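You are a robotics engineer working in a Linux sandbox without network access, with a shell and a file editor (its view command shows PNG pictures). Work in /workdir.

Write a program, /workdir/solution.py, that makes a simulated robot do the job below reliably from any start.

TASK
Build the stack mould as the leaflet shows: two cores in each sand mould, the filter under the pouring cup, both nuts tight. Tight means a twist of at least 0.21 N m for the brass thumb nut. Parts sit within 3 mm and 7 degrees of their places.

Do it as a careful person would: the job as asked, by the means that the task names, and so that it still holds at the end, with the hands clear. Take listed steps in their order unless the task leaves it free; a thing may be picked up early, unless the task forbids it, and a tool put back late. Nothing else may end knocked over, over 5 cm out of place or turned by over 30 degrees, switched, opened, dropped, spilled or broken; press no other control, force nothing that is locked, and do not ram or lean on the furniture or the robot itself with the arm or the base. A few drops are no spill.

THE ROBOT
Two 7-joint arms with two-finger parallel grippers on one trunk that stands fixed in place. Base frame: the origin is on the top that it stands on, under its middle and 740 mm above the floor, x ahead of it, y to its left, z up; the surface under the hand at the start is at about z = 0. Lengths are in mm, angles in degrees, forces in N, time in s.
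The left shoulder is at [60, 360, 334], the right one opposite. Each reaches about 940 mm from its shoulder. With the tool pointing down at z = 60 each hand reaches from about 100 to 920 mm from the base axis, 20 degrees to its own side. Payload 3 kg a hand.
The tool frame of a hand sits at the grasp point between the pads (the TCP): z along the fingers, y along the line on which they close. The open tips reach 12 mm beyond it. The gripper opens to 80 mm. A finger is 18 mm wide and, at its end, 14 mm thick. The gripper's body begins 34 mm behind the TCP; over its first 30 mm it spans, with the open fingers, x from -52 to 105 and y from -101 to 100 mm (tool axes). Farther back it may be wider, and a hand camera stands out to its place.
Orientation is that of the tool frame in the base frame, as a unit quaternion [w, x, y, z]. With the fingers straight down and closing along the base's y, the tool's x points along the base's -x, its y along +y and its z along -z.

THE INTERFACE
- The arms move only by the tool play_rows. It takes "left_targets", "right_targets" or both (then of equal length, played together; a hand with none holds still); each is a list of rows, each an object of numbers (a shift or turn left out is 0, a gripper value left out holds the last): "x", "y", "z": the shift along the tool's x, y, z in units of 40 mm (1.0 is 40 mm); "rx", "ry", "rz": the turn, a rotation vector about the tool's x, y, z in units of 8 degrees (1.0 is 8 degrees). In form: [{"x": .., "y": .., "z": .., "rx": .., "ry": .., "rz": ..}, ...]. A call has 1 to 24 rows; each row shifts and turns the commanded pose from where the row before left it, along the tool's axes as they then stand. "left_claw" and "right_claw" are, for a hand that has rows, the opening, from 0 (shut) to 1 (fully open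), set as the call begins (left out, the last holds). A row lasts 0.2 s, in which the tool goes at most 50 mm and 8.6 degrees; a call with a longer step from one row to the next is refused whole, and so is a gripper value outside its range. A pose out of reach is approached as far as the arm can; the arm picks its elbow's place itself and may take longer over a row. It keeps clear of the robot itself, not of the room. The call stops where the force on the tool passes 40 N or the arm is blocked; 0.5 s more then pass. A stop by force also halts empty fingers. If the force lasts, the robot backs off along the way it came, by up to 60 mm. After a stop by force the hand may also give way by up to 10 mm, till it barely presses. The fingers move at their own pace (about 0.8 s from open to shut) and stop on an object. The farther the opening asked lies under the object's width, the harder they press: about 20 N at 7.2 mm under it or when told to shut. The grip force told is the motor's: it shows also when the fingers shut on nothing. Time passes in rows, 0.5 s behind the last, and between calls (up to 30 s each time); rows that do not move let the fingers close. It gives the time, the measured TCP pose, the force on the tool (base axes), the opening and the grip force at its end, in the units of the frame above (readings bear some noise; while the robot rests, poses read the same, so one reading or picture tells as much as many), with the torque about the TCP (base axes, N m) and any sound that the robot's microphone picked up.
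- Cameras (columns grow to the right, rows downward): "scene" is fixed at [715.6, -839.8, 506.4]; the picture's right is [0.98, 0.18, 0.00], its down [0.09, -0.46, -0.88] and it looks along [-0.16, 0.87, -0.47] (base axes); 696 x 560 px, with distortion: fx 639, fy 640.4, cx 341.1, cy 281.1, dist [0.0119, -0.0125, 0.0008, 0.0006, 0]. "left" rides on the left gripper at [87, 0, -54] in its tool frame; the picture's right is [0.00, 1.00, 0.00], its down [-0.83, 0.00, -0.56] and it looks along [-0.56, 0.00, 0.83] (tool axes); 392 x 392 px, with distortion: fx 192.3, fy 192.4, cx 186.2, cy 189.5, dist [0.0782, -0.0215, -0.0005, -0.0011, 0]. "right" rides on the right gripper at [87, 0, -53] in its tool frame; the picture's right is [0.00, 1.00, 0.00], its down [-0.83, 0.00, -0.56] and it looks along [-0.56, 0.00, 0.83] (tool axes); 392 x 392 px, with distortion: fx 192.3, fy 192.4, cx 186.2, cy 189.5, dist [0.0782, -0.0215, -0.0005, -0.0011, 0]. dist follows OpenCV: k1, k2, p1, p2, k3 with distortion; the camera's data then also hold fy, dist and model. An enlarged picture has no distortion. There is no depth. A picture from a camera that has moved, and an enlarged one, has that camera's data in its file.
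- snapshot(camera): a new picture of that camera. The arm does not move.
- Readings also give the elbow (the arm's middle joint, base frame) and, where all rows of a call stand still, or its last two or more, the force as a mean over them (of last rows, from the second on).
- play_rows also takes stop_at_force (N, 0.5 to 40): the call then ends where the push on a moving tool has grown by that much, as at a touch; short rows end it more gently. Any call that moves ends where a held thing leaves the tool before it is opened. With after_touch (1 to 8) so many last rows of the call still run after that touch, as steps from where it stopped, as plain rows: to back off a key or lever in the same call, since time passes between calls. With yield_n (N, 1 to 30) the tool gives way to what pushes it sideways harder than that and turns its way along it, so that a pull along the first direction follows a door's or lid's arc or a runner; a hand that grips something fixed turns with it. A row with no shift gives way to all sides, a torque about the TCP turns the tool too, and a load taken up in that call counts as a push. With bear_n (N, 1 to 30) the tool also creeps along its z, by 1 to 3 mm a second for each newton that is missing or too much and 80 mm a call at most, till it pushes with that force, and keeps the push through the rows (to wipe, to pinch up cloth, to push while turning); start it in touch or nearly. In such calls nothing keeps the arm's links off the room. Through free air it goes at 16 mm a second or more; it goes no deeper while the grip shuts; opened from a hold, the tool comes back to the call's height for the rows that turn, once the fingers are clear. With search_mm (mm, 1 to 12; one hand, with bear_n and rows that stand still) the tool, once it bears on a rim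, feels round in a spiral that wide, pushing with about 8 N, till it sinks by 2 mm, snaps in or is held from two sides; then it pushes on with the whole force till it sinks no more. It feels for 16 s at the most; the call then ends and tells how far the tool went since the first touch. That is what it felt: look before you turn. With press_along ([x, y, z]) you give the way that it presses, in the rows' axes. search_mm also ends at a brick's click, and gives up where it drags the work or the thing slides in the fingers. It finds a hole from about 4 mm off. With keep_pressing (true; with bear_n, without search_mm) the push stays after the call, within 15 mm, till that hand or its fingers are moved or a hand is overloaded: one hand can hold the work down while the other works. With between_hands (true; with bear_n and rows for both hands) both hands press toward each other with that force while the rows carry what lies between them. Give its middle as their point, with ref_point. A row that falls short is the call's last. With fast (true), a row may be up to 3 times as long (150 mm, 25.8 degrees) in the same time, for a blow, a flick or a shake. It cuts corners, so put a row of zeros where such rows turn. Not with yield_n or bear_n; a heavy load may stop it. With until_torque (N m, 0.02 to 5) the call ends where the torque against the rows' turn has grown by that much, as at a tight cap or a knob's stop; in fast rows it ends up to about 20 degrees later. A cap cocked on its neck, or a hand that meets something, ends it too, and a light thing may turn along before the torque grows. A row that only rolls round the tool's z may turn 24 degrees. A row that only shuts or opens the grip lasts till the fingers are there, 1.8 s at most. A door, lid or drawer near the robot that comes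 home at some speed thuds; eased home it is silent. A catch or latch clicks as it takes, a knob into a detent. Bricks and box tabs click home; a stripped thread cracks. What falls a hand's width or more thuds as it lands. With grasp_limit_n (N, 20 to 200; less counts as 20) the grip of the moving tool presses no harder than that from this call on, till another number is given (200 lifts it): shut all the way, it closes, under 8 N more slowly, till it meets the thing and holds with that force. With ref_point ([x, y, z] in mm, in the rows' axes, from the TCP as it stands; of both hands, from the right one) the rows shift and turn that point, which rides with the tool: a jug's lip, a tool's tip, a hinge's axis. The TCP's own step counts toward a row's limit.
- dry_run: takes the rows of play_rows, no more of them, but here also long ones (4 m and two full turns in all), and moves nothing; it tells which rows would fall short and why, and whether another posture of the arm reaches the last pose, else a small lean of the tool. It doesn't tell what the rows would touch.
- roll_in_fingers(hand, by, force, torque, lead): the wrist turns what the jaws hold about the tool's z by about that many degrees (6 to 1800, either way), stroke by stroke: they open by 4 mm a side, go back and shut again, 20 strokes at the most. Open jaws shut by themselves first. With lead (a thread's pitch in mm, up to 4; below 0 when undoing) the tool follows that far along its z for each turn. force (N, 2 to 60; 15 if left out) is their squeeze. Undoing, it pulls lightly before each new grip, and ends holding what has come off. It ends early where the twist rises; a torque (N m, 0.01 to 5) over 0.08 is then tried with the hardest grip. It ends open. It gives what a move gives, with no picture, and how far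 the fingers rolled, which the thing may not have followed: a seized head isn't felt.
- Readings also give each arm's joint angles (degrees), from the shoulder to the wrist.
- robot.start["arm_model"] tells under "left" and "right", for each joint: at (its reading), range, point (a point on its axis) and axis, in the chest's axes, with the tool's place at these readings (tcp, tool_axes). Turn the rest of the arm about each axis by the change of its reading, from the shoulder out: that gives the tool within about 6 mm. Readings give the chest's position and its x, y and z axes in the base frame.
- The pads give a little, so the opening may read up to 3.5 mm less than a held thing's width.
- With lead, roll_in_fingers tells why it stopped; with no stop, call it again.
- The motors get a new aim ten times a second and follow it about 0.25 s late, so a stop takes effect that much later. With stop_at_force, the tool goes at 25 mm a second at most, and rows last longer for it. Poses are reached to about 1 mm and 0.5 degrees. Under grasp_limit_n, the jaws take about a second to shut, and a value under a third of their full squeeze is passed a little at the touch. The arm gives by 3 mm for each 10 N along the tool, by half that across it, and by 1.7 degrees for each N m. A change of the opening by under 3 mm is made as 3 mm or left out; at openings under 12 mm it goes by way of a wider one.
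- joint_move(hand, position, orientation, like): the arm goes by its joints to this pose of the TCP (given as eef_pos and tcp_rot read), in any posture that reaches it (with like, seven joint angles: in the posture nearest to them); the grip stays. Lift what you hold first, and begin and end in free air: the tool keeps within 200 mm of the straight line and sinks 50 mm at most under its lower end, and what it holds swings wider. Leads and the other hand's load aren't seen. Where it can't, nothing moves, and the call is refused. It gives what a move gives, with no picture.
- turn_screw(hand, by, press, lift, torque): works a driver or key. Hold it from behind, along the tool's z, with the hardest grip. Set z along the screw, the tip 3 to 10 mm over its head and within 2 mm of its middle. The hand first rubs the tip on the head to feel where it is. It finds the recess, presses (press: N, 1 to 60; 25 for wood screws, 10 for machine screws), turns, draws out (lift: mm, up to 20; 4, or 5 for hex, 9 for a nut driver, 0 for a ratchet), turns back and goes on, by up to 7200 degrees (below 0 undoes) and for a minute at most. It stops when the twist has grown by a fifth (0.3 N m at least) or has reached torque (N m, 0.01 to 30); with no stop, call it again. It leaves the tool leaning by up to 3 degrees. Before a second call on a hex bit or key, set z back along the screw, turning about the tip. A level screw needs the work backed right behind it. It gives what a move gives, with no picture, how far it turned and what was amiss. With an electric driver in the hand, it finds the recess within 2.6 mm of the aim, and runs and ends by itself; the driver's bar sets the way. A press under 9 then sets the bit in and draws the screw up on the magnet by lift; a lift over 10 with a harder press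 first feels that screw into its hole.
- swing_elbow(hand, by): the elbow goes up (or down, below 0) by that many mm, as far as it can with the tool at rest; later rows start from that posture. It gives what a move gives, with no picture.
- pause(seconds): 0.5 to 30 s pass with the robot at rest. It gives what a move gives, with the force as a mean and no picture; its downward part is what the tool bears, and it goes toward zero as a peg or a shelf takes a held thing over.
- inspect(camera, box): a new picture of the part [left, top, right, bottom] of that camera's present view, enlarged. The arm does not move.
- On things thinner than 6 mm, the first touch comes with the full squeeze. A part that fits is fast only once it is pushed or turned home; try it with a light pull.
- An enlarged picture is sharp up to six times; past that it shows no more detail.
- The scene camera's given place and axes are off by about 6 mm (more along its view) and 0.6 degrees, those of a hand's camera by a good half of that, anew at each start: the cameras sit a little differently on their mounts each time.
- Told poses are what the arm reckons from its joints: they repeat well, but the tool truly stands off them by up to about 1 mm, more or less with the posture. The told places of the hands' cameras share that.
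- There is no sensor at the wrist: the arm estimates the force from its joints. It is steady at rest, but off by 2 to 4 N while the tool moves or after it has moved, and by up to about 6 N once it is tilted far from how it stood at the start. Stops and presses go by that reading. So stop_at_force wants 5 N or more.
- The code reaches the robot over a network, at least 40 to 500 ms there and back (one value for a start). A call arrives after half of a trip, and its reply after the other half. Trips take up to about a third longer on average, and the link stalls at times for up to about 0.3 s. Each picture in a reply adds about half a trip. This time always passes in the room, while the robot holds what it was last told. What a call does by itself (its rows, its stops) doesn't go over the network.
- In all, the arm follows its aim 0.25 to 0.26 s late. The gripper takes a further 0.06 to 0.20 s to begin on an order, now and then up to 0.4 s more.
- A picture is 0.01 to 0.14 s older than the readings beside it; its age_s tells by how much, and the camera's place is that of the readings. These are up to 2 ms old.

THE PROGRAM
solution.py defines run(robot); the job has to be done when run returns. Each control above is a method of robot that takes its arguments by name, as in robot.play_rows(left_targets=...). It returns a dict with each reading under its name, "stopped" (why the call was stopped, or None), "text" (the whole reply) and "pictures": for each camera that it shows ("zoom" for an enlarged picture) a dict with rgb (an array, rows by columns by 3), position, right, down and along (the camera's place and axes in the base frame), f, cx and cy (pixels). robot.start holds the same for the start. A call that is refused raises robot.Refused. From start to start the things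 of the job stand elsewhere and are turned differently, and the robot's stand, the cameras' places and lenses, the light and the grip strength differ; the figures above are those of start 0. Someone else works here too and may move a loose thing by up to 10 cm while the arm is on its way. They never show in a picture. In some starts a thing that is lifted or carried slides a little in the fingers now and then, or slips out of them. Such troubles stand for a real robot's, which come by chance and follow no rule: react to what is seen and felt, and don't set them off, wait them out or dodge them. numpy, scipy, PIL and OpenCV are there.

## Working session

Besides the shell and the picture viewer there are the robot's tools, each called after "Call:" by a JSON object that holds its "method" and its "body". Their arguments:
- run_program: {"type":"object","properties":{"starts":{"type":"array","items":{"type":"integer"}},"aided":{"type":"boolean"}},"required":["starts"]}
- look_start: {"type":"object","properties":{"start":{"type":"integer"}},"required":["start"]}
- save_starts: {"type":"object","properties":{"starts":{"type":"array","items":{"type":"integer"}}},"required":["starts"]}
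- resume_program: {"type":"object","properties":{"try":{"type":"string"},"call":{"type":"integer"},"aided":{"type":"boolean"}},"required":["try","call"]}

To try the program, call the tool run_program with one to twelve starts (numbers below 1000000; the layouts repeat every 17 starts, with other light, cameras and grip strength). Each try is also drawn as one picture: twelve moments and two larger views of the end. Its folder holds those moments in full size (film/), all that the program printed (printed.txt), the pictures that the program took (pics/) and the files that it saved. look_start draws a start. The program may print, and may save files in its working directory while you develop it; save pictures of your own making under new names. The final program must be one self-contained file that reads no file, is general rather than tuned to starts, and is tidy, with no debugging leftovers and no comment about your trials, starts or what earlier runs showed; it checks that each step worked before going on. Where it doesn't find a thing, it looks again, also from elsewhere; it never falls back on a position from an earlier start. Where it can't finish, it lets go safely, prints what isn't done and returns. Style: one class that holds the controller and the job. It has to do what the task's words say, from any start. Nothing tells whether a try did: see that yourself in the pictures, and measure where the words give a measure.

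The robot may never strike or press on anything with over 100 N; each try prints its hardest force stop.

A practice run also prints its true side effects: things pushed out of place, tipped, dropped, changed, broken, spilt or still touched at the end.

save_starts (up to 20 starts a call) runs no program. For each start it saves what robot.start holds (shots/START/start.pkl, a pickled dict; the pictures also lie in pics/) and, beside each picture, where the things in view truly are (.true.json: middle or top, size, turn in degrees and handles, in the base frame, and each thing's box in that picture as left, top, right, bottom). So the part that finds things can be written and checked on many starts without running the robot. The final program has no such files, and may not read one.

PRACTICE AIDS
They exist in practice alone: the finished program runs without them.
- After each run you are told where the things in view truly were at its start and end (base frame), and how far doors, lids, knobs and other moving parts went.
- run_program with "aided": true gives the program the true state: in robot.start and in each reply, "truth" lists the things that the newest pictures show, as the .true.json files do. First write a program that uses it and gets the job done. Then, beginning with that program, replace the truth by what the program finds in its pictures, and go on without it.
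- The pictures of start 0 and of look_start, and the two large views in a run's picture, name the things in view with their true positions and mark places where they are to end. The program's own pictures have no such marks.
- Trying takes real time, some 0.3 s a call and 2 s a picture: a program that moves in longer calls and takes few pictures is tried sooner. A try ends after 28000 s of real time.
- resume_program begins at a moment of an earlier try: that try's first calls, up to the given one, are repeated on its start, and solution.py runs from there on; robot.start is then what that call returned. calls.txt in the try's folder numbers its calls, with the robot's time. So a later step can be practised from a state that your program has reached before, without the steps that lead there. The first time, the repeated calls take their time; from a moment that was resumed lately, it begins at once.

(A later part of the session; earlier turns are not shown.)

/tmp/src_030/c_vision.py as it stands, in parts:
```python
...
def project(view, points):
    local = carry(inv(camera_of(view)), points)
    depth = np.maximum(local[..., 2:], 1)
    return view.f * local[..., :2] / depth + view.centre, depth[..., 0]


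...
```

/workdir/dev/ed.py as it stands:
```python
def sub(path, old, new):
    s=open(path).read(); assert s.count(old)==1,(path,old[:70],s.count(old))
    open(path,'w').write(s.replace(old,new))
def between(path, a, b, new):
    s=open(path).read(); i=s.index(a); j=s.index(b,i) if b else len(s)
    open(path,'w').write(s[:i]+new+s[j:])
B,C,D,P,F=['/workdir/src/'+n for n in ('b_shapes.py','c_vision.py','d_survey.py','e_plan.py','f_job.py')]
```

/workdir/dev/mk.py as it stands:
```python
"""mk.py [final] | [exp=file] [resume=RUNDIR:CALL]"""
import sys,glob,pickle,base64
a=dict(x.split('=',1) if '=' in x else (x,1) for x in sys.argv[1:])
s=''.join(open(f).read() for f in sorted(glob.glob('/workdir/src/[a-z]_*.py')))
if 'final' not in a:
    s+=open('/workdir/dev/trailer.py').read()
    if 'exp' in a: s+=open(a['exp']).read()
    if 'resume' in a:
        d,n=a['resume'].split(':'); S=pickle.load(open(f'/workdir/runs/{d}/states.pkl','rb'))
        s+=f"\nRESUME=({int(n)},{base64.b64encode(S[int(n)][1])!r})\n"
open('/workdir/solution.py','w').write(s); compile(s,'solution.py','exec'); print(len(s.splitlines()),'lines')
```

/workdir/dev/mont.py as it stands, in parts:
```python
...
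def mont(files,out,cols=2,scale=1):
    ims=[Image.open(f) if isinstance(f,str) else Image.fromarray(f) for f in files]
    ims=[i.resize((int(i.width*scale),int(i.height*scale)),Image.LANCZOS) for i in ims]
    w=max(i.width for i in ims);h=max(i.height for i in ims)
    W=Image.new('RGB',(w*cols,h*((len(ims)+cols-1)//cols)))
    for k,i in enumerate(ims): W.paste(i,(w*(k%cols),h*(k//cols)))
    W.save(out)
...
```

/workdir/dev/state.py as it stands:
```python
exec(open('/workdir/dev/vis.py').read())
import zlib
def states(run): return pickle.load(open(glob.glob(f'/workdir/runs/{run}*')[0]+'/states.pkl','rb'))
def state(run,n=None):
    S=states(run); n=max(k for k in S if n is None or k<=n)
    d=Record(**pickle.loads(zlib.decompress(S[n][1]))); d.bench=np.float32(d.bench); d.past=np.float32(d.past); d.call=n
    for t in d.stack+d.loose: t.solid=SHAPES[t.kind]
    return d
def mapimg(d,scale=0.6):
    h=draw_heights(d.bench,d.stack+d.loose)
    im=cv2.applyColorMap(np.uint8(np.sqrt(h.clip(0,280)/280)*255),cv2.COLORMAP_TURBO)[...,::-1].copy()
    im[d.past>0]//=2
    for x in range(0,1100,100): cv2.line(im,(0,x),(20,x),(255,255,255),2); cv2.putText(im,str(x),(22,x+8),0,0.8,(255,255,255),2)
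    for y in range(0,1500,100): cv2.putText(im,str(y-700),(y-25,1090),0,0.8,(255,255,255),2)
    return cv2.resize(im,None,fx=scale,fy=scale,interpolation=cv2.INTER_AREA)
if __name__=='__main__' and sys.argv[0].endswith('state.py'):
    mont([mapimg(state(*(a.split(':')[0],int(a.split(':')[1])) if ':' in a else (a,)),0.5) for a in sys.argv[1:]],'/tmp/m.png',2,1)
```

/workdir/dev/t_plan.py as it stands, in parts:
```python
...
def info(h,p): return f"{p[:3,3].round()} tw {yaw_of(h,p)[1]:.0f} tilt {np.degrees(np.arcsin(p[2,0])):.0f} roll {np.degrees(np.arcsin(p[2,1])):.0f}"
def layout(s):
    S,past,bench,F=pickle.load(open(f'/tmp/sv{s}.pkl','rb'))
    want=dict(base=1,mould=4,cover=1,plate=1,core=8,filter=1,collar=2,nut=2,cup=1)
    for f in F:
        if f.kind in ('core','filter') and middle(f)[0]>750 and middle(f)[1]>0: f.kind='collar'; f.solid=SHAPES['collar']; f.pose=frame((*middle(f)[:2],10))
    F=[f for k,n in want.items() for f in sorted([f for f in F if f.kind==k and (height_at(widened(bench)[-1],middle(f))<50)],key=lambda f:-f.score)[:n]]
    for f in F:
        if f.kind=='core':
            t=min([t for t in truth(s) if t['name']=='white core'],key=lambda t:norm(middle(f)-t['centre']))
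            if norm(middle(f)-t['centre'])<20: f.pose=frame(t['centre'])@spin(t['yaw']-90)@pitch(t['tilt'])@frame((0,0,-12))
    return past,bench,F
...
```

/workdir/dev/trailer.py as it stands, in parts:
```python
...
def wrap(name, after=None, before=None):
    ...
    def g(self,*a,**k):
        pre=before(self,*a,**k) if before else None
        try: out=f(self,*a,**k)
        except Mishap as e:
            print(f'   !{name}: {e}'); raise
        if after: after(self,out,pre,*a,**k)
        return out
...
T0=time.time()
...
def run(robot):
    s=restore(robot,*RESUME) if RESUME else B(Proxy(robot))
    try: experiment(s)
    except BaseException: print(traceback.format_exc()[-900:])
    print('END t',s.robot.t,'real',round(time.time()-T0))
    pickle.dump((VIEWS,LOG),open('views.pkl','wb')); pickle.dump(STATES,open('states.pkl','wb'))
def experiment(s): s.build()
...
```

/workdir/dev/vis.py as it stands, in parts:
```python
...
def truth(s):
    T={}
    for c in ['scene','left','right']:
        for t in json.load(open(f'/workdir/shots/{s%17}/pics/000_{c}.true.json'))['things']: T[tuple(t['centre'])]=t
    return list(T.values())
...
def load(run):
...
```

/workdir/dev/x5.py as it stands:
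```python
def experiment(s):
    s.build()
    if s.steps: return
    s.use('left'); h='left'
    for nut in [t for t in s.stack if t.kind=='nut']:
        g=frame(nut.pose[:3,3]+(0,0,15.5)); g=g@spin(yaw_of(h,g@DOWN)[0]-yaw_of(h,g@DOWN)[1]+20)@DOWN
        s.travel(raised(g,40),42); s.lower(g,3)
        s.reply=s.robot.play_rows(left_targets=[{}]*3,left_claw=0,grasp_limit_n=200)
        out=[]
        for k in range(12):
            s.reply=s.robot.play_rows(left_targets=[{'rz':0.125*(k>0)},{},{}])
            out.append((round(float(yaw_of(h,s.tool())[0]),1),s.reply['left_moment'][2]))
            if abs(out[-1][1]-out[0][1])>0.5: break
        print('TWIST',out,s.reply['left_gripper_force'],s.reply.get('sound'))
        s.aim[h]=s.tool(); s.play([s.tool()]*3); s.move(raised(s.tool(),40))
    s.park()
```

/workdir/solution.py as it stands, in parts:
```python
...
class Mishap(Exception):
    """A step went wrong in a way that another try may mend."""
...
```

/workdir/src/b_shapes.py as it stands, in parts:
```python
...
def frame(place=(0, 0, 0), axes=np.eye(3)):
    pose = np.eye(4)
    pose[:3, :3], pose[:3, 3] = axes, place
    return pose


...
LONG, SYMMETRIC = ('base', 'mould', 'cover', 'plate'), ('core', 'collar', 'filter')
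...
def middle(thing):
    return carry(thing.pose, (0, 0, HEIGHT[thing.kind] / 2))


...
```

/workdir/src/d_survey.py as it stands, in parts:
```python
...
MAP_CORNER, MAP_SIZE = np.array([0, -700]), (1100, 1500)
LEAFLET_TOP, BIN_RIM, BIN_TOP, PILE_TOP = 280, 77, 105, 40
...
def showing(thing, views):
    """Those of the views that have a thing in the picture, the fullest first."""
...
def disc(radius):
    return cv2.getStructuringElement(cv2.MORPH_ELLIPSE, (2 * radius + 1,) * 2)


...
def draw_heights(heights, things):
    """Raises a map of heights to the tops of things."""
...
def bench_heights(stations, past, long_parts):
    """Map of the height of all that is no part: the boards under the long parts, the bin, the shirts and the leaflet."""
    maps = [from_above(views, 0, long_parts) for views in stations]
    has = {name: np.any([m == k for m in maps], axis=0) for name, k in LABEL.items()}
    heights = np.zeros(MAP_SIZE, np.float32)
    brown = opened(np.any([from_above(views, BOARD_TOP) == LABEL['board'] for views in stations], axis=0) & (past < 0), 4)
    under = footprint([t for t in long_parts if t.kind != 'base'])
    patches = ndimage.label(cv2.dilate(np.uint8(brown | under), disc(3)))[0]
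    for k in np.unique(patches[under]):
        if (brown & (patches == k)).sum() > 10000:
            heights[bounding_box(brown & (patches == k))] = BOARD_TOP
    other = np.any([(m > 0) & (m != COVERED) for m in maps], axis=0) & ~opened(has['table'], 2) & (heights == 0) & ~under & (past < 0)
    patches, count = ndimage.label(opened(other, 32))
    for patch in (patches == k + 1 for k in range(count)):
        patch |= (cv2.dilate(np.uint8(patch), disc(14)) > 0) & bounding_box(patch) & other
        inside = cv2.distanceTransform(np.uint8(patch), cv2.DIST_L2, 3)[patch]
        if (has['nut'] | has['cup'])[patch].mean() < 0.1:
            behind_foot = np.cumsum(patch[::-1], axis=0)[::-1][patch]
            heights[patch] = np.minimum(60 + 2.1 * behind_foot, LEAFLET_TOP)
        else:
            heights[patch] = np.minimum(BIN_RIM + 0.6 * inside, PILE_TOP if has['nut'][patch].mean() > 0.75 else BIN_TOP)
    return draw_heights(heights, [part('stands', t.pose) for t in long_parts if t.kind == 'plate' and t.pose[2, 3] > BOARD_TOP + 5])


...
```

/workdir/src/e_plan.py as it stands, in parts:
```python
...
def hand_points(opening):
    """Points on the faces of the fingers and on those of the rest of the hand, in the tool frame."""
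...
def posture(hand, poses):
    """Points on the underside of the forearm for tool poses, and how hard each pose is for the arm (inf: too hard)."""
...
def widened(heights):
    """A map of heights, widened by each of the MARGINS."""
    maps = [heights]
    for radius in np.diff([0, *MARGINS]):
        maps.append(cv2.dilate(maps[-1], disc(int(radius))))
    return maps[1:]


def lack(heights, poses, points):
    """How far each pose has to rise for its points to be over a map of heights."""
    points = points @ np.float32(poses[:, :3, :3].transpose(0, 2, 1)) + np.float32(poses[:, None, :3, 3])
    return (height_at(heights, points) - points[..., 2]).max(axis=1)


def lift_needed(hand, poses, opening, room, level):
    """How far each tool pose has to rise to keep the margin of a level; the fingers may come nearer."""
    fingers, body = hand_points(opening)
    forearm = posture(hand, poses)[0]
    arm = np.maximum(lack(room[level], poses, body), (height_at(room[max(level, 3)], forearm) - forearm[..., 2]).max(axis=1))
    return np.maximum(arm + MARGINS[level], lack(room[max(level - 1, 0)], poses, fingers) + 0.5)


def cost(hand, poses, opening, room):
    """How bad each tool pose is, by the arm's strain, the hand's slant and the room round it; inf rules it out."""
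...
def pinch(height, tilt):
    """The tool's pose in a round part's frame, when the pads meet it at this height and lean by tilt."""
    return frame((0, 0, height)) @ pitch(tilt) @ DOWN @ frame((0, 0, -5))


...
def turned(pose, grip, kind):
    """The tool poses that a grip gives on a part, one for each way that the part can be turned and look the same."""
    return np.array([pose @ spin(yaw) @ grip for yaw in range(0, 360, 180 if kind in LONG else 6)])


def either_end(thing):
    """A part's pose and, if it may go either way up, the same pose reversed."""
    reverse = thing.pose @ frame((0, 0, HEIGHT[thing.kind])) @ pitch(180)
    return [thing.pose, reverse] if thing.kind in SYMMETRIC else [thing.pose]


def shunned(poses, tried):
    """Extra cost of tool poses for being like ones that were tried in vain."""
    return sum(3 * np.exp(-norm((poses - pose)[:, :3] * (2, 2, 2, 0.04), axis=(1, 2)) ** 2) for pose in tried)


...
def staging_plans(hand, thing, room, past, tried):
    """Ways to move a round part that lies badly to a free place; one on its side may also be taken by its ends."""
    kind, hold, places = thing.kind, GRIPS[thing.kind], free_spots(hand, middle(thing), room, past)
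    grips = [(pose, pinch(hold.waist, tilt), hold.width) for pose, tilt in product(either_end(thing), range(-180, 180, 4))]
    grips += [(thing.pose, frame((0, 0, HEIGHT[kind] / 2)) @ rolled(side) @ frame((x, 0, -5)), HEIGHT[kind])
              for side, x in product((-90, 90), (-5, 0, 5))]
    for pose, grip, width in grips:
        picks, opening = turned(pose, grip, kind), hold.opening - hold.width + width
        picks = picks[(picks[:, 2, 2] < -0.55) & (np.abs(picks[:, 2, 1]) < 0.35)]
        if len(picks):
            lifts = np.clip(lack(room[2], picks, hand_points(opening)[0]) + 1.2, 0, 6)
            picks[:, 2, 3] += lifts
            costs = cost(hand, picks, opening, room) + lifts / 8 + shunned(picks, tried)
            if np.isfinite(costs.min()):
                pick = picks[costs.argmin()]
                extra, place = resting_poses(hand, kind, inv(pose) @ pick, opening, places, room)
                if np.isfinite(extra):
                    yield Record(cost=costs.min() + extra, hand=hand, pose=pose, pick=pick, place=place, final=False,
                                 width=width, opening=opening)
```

```bash
cd /workdir; cat > /tmp/a.py <<'E'
sys_argv=None
exec(open('/workdir/dev/t_plan.py').read().split("if __name__")[0])
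past,bench,F=layout(9)
print([t for t in truth(9) if 'collar' in t['name']])
t=min([f for f in F if f.kind=='collar'],key=lambda f:norm(middle(f)[:2]-(790,363)))
left=[f for f in F if f.kind in('nut','cup') ]
h=draw_heights(bench,left+[t]); im=cv2.applyColorMap(np.uint8(np.sqrt(h.clip(0,280)/280)*255),cv2.COLORMAP_TURBO)[...,::-1].copy()
S=pickle.load(open('/tmp/sv9.pkl','rb'))[0]
ims=[cv2.resize(im[640:940,910:1210],(600,600),interpolation=0)]
e=np.argwhere((bench>70)&(cv2.erode(bench,disc(1))<20))[::5]+MAP_CORNER
for v in showing(t,sum(S,[]))[:2]:
    i=cv2.resize(v.rgb,None,fx=600/392,fy=600/392)
    for zz,c in ((0,(0,255,0)),(75,(255,0,255))):
        for p in project(v,np.c_[e,np.full(len(e),zz)])[0]: cv2.circle(i,tuple(np.int32(p*600/392)),1,c,-1)
    ims.append(i[:600,:600])
mont(ims,'/tmp/m.png',3,0.8)
room=widened(draw_heights(bench,left))
for tilt in range(-56,57,8):
    picks=turned(t.pose,pinch(8,tilt),'collar'); st=posture('left',picks)[1]
    lifts=np.clip(lack(room[2],picks,hand_points(34)[0])+1.2,0,6); picks[:,2,3]+=lifts
    need=lift_needed('left',picks,34,room,1); need[~np.isfinite(st)]=99; k=need.argmin(); print(tilt,need[k].round(1),lifts[k].round(1),info('left',picks[k]))
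E
python /tmp/a.py
```

```text
[]
-56 67.0 6.0 [786. 364.  17.] tw 45 tilt -56 roll -0
-48 65.0 6.0 [786. 364.  17.] tw 45 tilt -48 roll -0
-40 26.0 6.0 [787. 363.  18.] tw 57 tilt -40 roll -0
-32 10.0 6.0 [788. 363.  18.] tw 57 tilt -32 roll -0
-24 3.5 6.0 [789. 362.  19.] tw 87 tilt -24 roll -0
-16 8.3 6.0 [789. 363.  19.] tw 87 tilt -16 roll -0
-8 18.5 6.0 [790. 363.  19.] tw 93 tilt -8 roll -0
0 29.6 6.0 [790. 364.  19.] tw 93 tilt -0 roll -0
8 29.1 6.0 [790. 363.  19.] tw -75 tilt 8 roll 0
16 16.8 6.0 [789. 363.  19.] tw -111 tilt 16 roll 0
24 4.1 6.0 [789. 362.  19.] tw -87 tilt 24 roll 0
32 4.4 6.0 [788. 362.  18.] tw -93 tilt 32 roll 0
40 4.3 6.0 [788. 361.  18.] tw -93 tilt 40 roll 0
48 5.6 6.0 [787. 361.  17.] tw -99 tilt 48 roll 0
56 13.0 6.0 [786. 363.  17.] tw -123 tilt 56 roll 0
```

View /tmp/m.png

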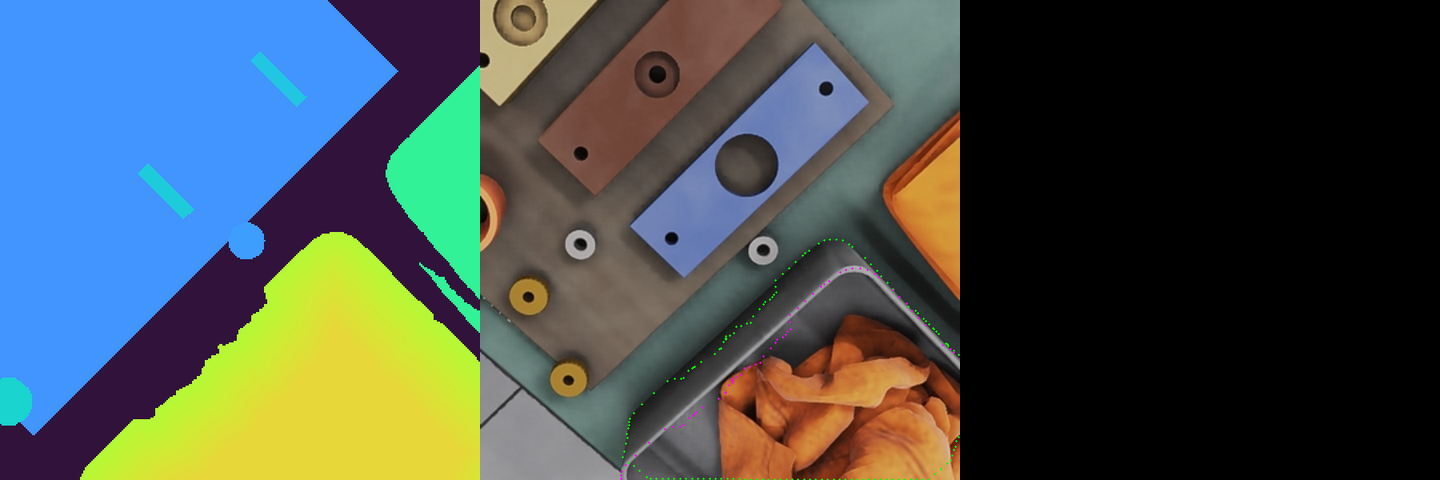

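```bash
cd /workdir; python - <<'E'
exec(open('dev/ed.py').read())
sub(D,'''        inside = cv2.distanceTransform(np.uint8(patch), cv2.DIST_L2, 3)[patch]
''','')
sub(D,'''        else:
            heights[patch] = np.minimum(BIN_RIM + 0.6 * inside, PILE_TOP if has['nut'][patch].mean() > 0.75 else BIN_TOP)
''','''        else:
            whole = cv2.fillConvexPoly(np.uint8(patch), cv2.convexHull(cv2.findNonZero(np.uint8(patch))), 1)
            top = PILE_TOP if has['nut'][patch].mean() > 0.75 else BIN_TOP
            heights = np.maximum(heights, whole * np.minimum(BIN_RIM + 0.6 * cv2.distanceTransform(whole, cv2.DIST_L2, 3), top))
''')
sub(P,'''    grips = [(pose, pinch(hold.waist, tilt), hold.width) for pose, tilt in product(either_end(thing), range(-180, 180, 4))]
''','''    grips = [(pose, pinch(hold.waist, tilt) @ frame((x, 0, 0)), hold.width)
             for pose, x in product(either_end(thing), (0, -5, 5)) for tilt in range(-180, 180, 12 if x else 4)]
''')
sub(P,'''            costs = cost(hand, picks, opening, room) + lifts / 8 + shunned(picks, tried)
''','''            aside = abs((inv(grip) @ (0, 0, hold.waist, 1))[0])
            costs = cost(hand, picks, opening, room) + lifts / 8 + aside / 2.5 + shunned(picks, tried)
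''')
T='/workdir/dev/t_plan.py'
sub(T,"    want=dict(","    bench=bench_heights(S,past,[f for f in F if f.kind in LONG and f.score>0.4])\n    want=dict(")
E
python dev/t_plan.py 9 0 & python - <<'E'
exec(open('/workdir/dev/state.py').read())
ims=[]
for s in (0,1,4,5,9,11,13,14,15):
    S,past,bench,F=pickle.load(open(f'/tmp/sv{s}.pkl','rb'))
    F=[f for f in F if f.score>0.4]
    bench=bench_heights(S,past,[f for f in F if f.kind in LONG])
    ims.append(mapimg(Record(bench=bench,stack=[],loose=F,past=past),0.33))
mont(ims,'/tmp/m.png',3,1)
E
wait
```

```text
== 9
  11 core lean 90 r STAGE c5.4 [ 402. -316.   16.] tw 95 tilt -26 roll 0 -> [405. -97.  30.] tw -52 tilt 56 roll -0
  12 core lean 90 r STAGE c6.8 [ 179. -249.   16.] tw -42 tilt 38 roll -0 -> [ 441. -141.   33.] tw 45 tilt -32 roll -0
  17 collar lean 0 l STAGE c7.1 [791. 364.  21.] tw -87 tilt 36 roll 0 -> [638. 303.  32.] tw -9 tilt 28 roll -0
  19 nut lean 0 l STAGE c3.1 [888. 214.  26.] tw -107 tilt 32 roll -0 -> [640. 340.  28.] tw -43 tilt 24 roll 0
== 0
  4 mould lean 4 r  c7.2 [ 473. -150.   40.] tw 108 tilt -0 roll 8 -> [474.  38.  75.] tw -10 tilt 0 roll 12
  12 core lean 90 r STAGE c6.0 [ 709. -166.   16.] tw 120 tilt -22 roll 0 -> [ 643. -302.   31.] tw -81 tilt 54 roll 0
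  17 collar lean 40 l STAGE c5.9 [586. 462.  24.] tw -57 tilt 28 roll 1 -> [483. 379.  30.] tw 12 tilt 48 roll -0
```

View /tmp/m.png

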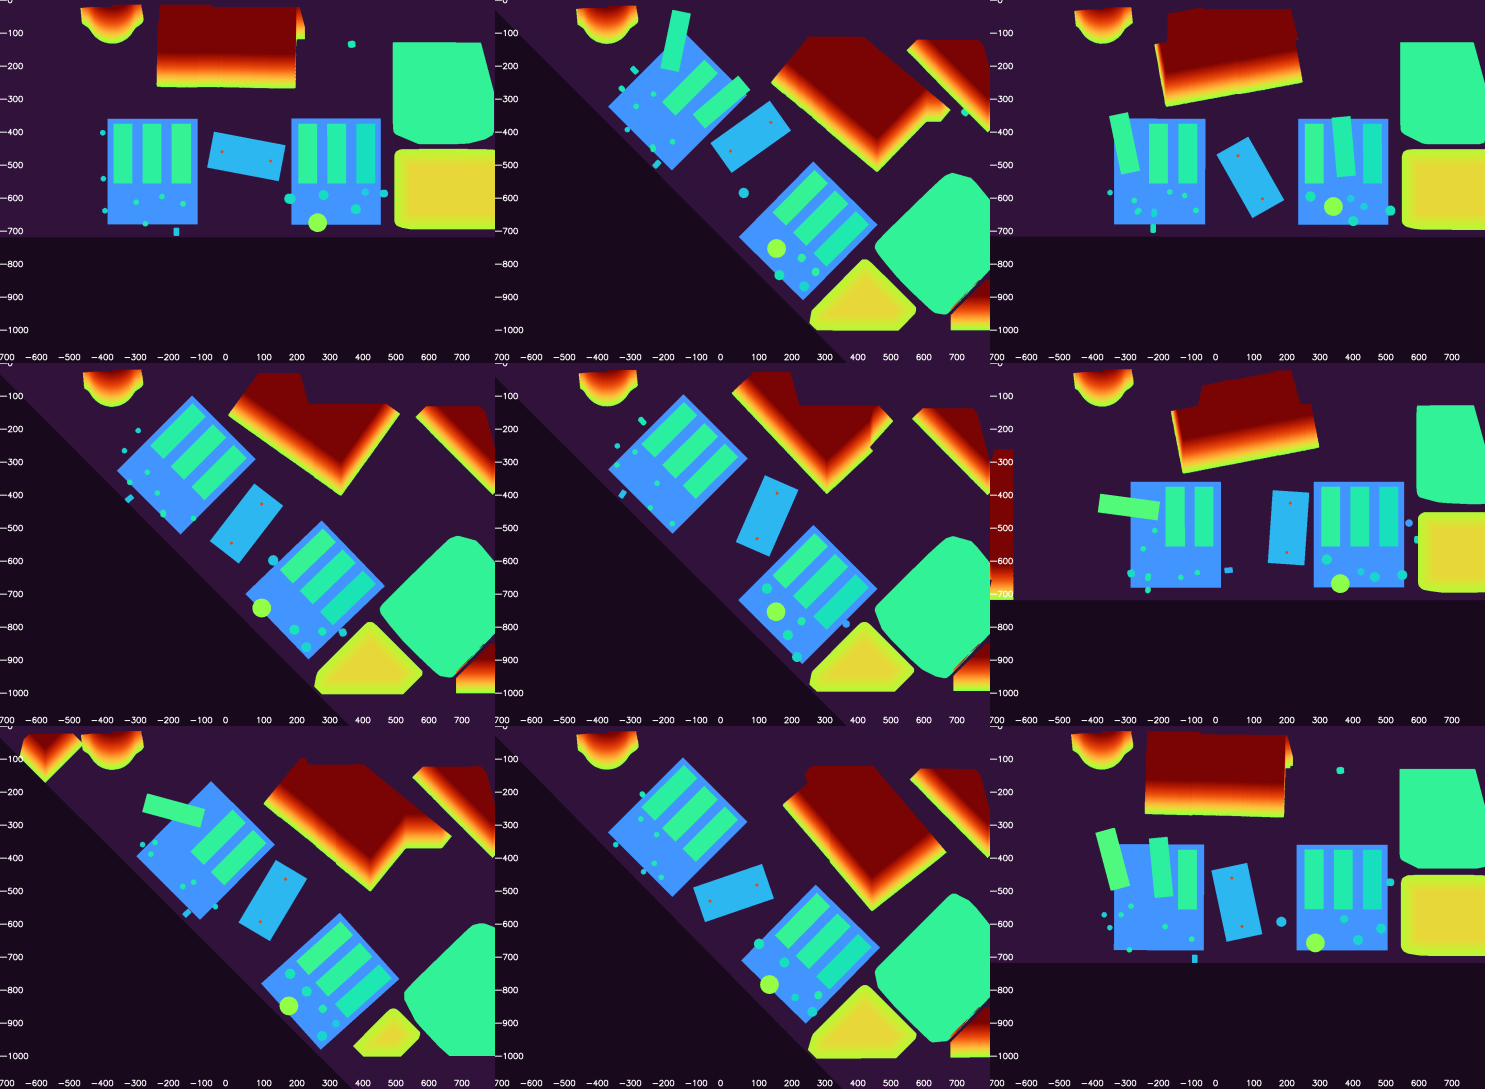

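```bash
cd /workdir; python - <<'E'
exec(open('dev/ed.py').read())
T='/workdir/dev/trailer.py'
sub(T,"            print(f'   !{name}: {e}'); raise\n","""            if not hasattr(e,'said'): e.said=print(f'   !{name}: {e}')
            raise
        except (ValueError,IndexError,TypeError,KeyError,AttributeError,NameError,cv2.error) as e:
            print('BUG',traceback.format_exc()[-700:]); raise Mishap('bug')
""")
sub(T,"    print('END t',s.robot.t,'real',round(time.time()-T0))\n","    print('.\\n'*30+'END t',s.robot.t,'real',round(time.time()-T0),'left',len(s.steps),'surveys',s.surveys)\n")
E
python dev/mk.py exp=dev/x5.py; python -m pyflakes solution.py 2>&1 | head
```

```text
1657 lines
python3.13: No module named pyflakes
```

Call:
{"method": "run_program", "body": {"starts": [51,52,53,56,59,60,61,62,64,65,66,67], "aided": true}}

```text
start 51: the program ran to its end; ended at 1547 s after 757 calls; force stops 0; side effects: none; picture: runs/031_start51/film.png
truly, at the start (base frame, mm): mould stack base middle [474.0, 46.0, 97.0], turned -101.0 degrees; sand mould middle [465.0, -328.0, 24.0], turned -180.0 degrees; white core middle [541.0, -387.0, 12.0], turned -53.0 degrees; sand mould middle [465.0, -240.0, 24.0], turned -180.0 degrees; white core middle [638.0, -383.0, 12.0], turned -55.0 degrees; white core middle [612.0, -288.0, 22.0], turned -148.0 degrees; sand mould middle [465.0, -152.0, 24.0], turned -180.0 degrees; white core middle [595.0, -210.0, 22.0], turned 90.0 degrees; white core middle [677.0, -260.0, 22.0], turned -73.0 degrees; sand mould middle [465.0, 232.0, 24.0], turned -180.0 degrees; white core middle [703.0, -166.0, 8.0], turned 92.0 degrees; white core middle [617.0, -146.0, 22.0], turned 127.0 degrees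; brown cover mould middle [465.0, 320.0, 22.0], turned -180.0 degrees; foam filter middle [602.0, 178.0, 16.0], turned 100.0 degrees; blue clamp plate middle [465.0, 408.0, 24.0], turned -180.0 degrees; spacer collar middle [586.0, 463.0, 11.0], turned 62.0 degrees
truly, at the end (base frame, mm): mould stack base middle [473.0, 46.0, 97.0], turned -101.0 degrees; sand mould middle [474.0, 46.0, 115.0], turned -101.0 degrees; sand mould middle [473.0, 47.0, 59.0], turned -101.0 degrees; sand mould middle [474.0, 46.0, 87.0], turned -101.0 degrees; sand mould middle [474.0, 45.0, 31.0], turned 79.0 degrees; brown cover mould middle [474.0, 46.0, 141.0], turned 79.0 degrees; foam filter middle [474.0, 46.0, 156.0], turned 102.0 degrees; blue clamp plate middle [474.0, 47.0, 157.0], turned 79.0 degrees; spacer collar middle [488.0, 120.0, 167.0], turned 130.0 degrees; spacer collar middle [460.0, -27.0, 167.0], turned -12.0 degrees; pouring cup middle [474.0, 47.0, 179.0], turned -130.0 degrees; brass thumb nut middle [488.0, 120.0, 180.0], turned -176.0 degrees; brass thumb nut middle [459.0, -27.0, 180.0], turned -67.0 degrees; orange work t-shirt middle [566.0, 651.0, 50.0], its own corners (two of the hem, then the upper outer ends) [[467.0, 695.0, 6.0], [499.0, 676.0, 5.0], [469.0, 612.0, 34.0], [470.0, 626.0, 8.0]], the middle of its top edge [625.0, 630.0, 82.0], 13% lying open; folded orange t-shirt middle [235.0, 624.0, 29.0], turned 91.0 degrees; mould clamp board middle [520.0, 320.0, 10.0], turned 90.0 degrees
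   6  14 -26] sag0  
   ledge 10 r0 True h2.8
      #718 t1482 l n4 [474.1  46.6 202.9] e[0.6 0.  2.8] r0.2 F[-0.  0.  2.] M[-0.19  0.19  0.24] w54.6 g19.5 q[ 23   6  14 -26] sag1 stopped in row 4 (left hand): TOUCH 
   insert True
      #719 t1483 l n1 [474.1  46.6 202.8] e[ 0.   0.  -0.1] r0.0 F[0. 0. 2.] M[-0.17  0.17  0.25] w69.7 g0.0 q[ 23   6  14 -26] sag1  
      #720 t1485 l n4 [473.   46.5 237.6] e[-1.1 -0.1 -0.2] r0.0 F[-1.  0. -1.] M[-0.21 -0.01 -0.07] w69.7 g0.0 q[ 22   2  15 -27] sag0  
   seated v239 True cup [473.6  47.  179.4] yaw -100.7 lean 0.0 s0.00 off [ 0.5 -0.1  0.5] sup [0.57] 
      #722 t1489 l n14 [399.8 470.7 330.8] e[-0.2  0.7  0.8] r0.3 F[ 0. -0.  0.] M[-0.18  0.1   0.18] w69.7 g0.1 q[ -9 -34  -9 -13] sag1  
The stack mould is built.
      #723 t1493 l n16 [459.2 -27.6 227.8] e[-0.5 -0.4 -0.8] r0.2 F[-2.  1.  0.] M[-0.32 -0.11  0.12] w42.0 g0.1 q[ 25   9  19 -22] sag1  
      #724 t1496 l n14 [459.3 -27.8 188.7] e[-0.4 -0.6  0.1] r0.3 F[-1.  1.  0.] M[-0.31  0.07  0.33] w42.0 g0.1 q[ 26  13  18 -20] sag2  
TWIST [(-69.3, 0.32), (-69.8, 0.4), (-70.9, 0.32), (-71.9, 0.46), (-72.8, 0.28), (-73.8, 0.31), (-74.8, 0.46), (-76.1, 0.26), (-76.9, 0.37), (-78.1, 0.29), (-78.9, 0.25), (-80.0, 0.41)] 25.0 None
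      #738 t1516 l n3 [459.4 -27.6 188.9] e[0. 0. 0.] r0.0 F[-0.  2.  0.] M[-0.33  0.11  0.38] w41.8 g0.1 q[ 24  13  20 -31] sag1  
      #739 t1517 l n2 [459.5 -27.5 228.6] e[ 0.1  0.1 -0.3] r0.1 F[-1.  1. -0.] M[-0.19  0.04  0.09] w41.8 g0.0 q[ 24   9  21 -33] sag1  
      #740 t1520 l n9 [487.5 120.  228.3] e[ 0.3 -0.5 -0.1] r0.4 F[-1. -0.  1.] M[ 0.   -0.02  0.12] w41.8 g0.1 q[ 16  -2  13 -26] sag1  
      #741 t1523 l n14 [486.6 120.8 186.8] e[-0.6  0.3 -1.6] r0.5 F[ 0. -0.  1.] M[-0.14  0.14  0.28] w41.8 g0.1 q[ 16   3  13 -24] sag0  
TWIST [(-54.7, 0.18), (-55.4, 0.05), (-56.5, -0.01), (-57.3, 0.09), (-58.6, -0.1), (-59.5, -0.04), (-60.3, -0.15), (-61.2, 0.34), (-61.8, 0.46), (-62.5, 0.47), (-63.5, 0.62), (-64.5, 0.56)] 24.9 None
      #755 t1542 l n3 [487.  120.8 187.5] e[0. 0. 0.] r0.6 F[-0.  0.  1.] M[-0.22  0.14  0.13] w41.6 g0.1 q[ 16   3  14 -35] sag1  
      #756 t1543 l n2 [487.6 120.5 227.5] e[ 0.6 -0.3  0. ] r0.5 F[-0.  0.  0.] M[-0.2   0.1   0.11] w41.6 g0.1 q[ 15  -1  14 -37] sag0  
      #757 t1546 l n12 [401.3 469.7 330.5] e[ 1.3 -0.3  0.5] r0.4 F[0. 1. 1.] M[-0.18  0.01  0.08] w41.6 g0.1 q[-12 -34  -5 -15] sag1  
.
.
.
.
.
.
.
.
.
.
.
.
.
.
.
.
.
.
.
.
.
.
.
.
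.
.
.
.
.
.
END t 1546.5 real 2785 left 0 surveys 3

start 52: the program ran to its end; ended at 2128 s after 1285 calls; force stops 2, the hardest at 50 N; side effects: none; picture: runs/031_start52/film.png
truly, at the start (base frame, mm): mould stack base middle [414.0, 74.0, 97.0], turned 126.0 degrees; sand mould middle [124.0, -153.0, 24.0], turned 168.0 degrees; white core middle [210.0, -278.0, 8.0], turned 134.0 degrees; white core middle [322.0, -272.0, 22.0], turned -170.0 degrees; sand mould middle [265.0, -110.0, 24.0], turned 135.0 degrees; white core middle [284.0, -219.0, 22.0], turned 110.0 degrees; white core middle [267.0, -317.0, 12.0], turned -63.0 degrees; sand mould middle [309.0, -13.0, 24.0], turned -50.0 degrees; white core middle [429.0, -163.0, 22.0], turned -92.0 degrees; white core middle [449.0, -221.0, 22.0], turned -26.0 degrees; sand mould middle [599.0, 224.0, 24.0], turned 135.0 degrees; white core middle [497.0, -210.0, 8.0], turned -134.0 degrees; white core middle [392.0, -299.0, 12.0], turned 110.0 degrees; brown cover mould middle [661.0, 286.0, 22.0], turned 135.0 degrees; foam filter middle [585.0, 53.0, 9.0], turned 63.0 degrees; blue clamp plate middle [723.0, 349.0, 24.0], turned 135.0 degrees
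truly, at the end (base frame, mm): mould stack base middle [414.0, 74.0, 97.0], turned 126.0 degrees; sand mould middle [119.0, -157.0, 24.0], turned 168.0 degrees; white core middle [210.0, -278.0, 8.0], turned 134.0 degrees; sand mould middle [414.0, 75.0, 87.0], turned 126.0 degrees; white core middle [215.0, -341.0, 12.0], turned -58.0 degrees; sand mould middle [414.0, 75.0, 31.0], turned -54.0 degrees; sand mould middle [414.0, 75.0, 59.0], turned 125.0 degrees; white core middle [497.0, -210.0, 8.0], turned -134.0 degrees; white core middle [392.0, -299.0, 12.0], turned 110.0 degrees; brown cover mould middle [661.0, 286.0, 22.0], turned 135.0 degrees; foam filter middle [585.0, 53.0, 9.0], turned 63.0 degrees; blue clamp plate middle [723.0, 349.0, 24.0], turned 135.0 degrees; spacer collar middle [783.0, 228.0, 16.0], turned 45.0 degrees; spacer collar middle [825.0, 271.0, 16.0], turned 45.0 degrees; pouring cup middle [753.0, 152.0, 36.0], turned 45.0 degrees; brass thumb nut middle [834.0, 160.0, 18.0], turned 80.0 degrees
.0] 110.0 0
      #1253 t2096 r n10 [ 400.  -470.1  330.2] e[ 0.  -0.1  0.2] r0.1 F[ 0. -0.  0.] M[0.2  0.16 0.17] w80.0 g0.0 q[  7 -37 -23  -5] sag10  
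      #1257 t2101 l n20 [826.6 290.6  91.8] e[-0.3  0.1 -0.6] r0.1 F[ 3. -0. -2.] M[ 0.05  0.44 -0.04] w80.0 g0.1 q[-153  -72  134  -14] sag29  
    swing_elbow 28 t 2102.8 [826.9, 290.3, 91.8] elbow [374.0, 289.9, 391.1] q [-160  -67  151   52   28   72   -9] None None None 
      #1260 t2106 l n10 [773.3 313.8  92.1] e[ 0.   0.  -0.3] r0.2 F[ 3.  0. -3.] M[ 0.06  0.44 -0.08] w80.0 g0.0 q[-143  -60  134  -59] sag42  
    swing_elbow 41 t 2107.6 [773.3, 314.0, 92.0] elbow [346.0, 297.1, 477.8] q [-163  -50  163   81   12   55  -46] None None None 
      #1263 t2110 l n7 [803.7 290.1 126.5] e[-0.3  0.4 -0.2] r0.3 F[ 4. -1. -4.] M[ 0.11  0.51 -0.08] w80.0 g0.1 q[-153  -55  149  -88] sag16  
   study v466 False collar [819.7 370.7  20. ] yaw -27.0 lean 64.7 s0.44 -> collar [828.2 370.7  12.2] yaw -40.5 lean 84.6 s0.19 
      #1268 t2118 l n6 [816.9 263.4  92.1] e[ 0.2 -0.1 -0.1] r0.2 F[ 2. -0. -3.] M[ 0.11  0.36 -0.08] w80.0 g0.0 q[-147  -70  132  -55] sag34  
    swing_elbow 36 t 2119.6 [817.1, 263.0, 92.5] elbow [363.8, 267.9, 410.1] q [-156  -63  152   59   24   67  -49] None None None 
      #1271 t2122 l n18 [829.5 237.6  80.4] e[-23.   36.3  26.1] r51.7 F[ 3. -1. -2.] M[ 0.25  0.21 -0.13] w80.0 g0.1 q[-156  -82  141  -70] sag19  
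    swing_elbow 73 t 2124.1 [829.4, 238.0, 80.0] elbow [375.0, 276.0, 311.9] q [-156  -82  141   27   19   83  -70] None None None 
Trying again: row 1 steps farther than a row can; nothing moved
Trying again: row 1 steps farther than a row can; nothing moved
Trying again: row 1 steps farther than a row can; nothing moved
Trying again: row 1 steps farther than a row can; nothing moved
Trying again: row 1 steps farther than a row can; nothing moved
Trying again: row 1 steps farther than a row can; nothing moved
Trying again: row 1 steps farther than a row can; nothing moved
Trying again: row 1 steps farther than a row can; nothing moved
Trying again: row 1 steps farther than a row can; nothing moved
Trying again: row 1 steps farther than a row can; nothing moved
Trying again: row 1 steps farther than a row can; nothing moved
Trying again: row 1 steps farther than a row can; nothing moved
Not done: core, core, mould, core, core, cover, filter, plate, collar, collar, nut, nut, cup
.
.
.
.
.
.
.
.
.
.
.
.
.
.
.
.
.
.
.
.
.
.
.
.
.
.
.
.
.
.
END t 2124.1 real 2831 left 13 surveys 8

start 53: the program ran to its end; ended at 828 s after 521 calls; force stops 0; side effects: sm core31 is still touched; sm base is still touched; picture: runs/031_start53/film.png
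truly, at the start (base frame, mm): mould stack base middle [447.0, 91.0, 97.0], turned 108.0 degrees; sand mould middle [429.0, -333.0, 23.0], turned 49.0 degrees; white core middle [593.0, -305.0, 22.0], turned 163.0 degrees; white core middle [610.0, -203.0, 22.0], turned 147.0 degrees; sand mould middle [465.0, -190.0, 24.0], turned -180.0 degrees; white core middle [577.0, -347.0, 12.0], turned -15.0 degrees; white core middle [647.0, -220.0, 22.0], turned 90.0 degrees; sand mould middle [465.0, -102.0, 24.0], turned -180.0 degrees; white core middle [698.0, -243.0, 8.0], turned 89.0 degrees; white core middle [580.0, -117.0, 22.0], turned -12.0 degrees; sand mould middle [465.0, 282.0, 24.0], turned -180.0 degrees; white core middle [692.0, -58.0, 8.0], turned -93.0 degrees; white core middle [701.0, -114.0, 8.0], turned -88.0 degrees; brown cover mould middle [465.0, 370.0, 22.0], turned -180.0 degrees; foam filter middle [605.0, 149.0, 9.0], turned -164.0 degrees; blue clamp plate middle [465.0, 458.0, 24.0], turned -180.0 degrees
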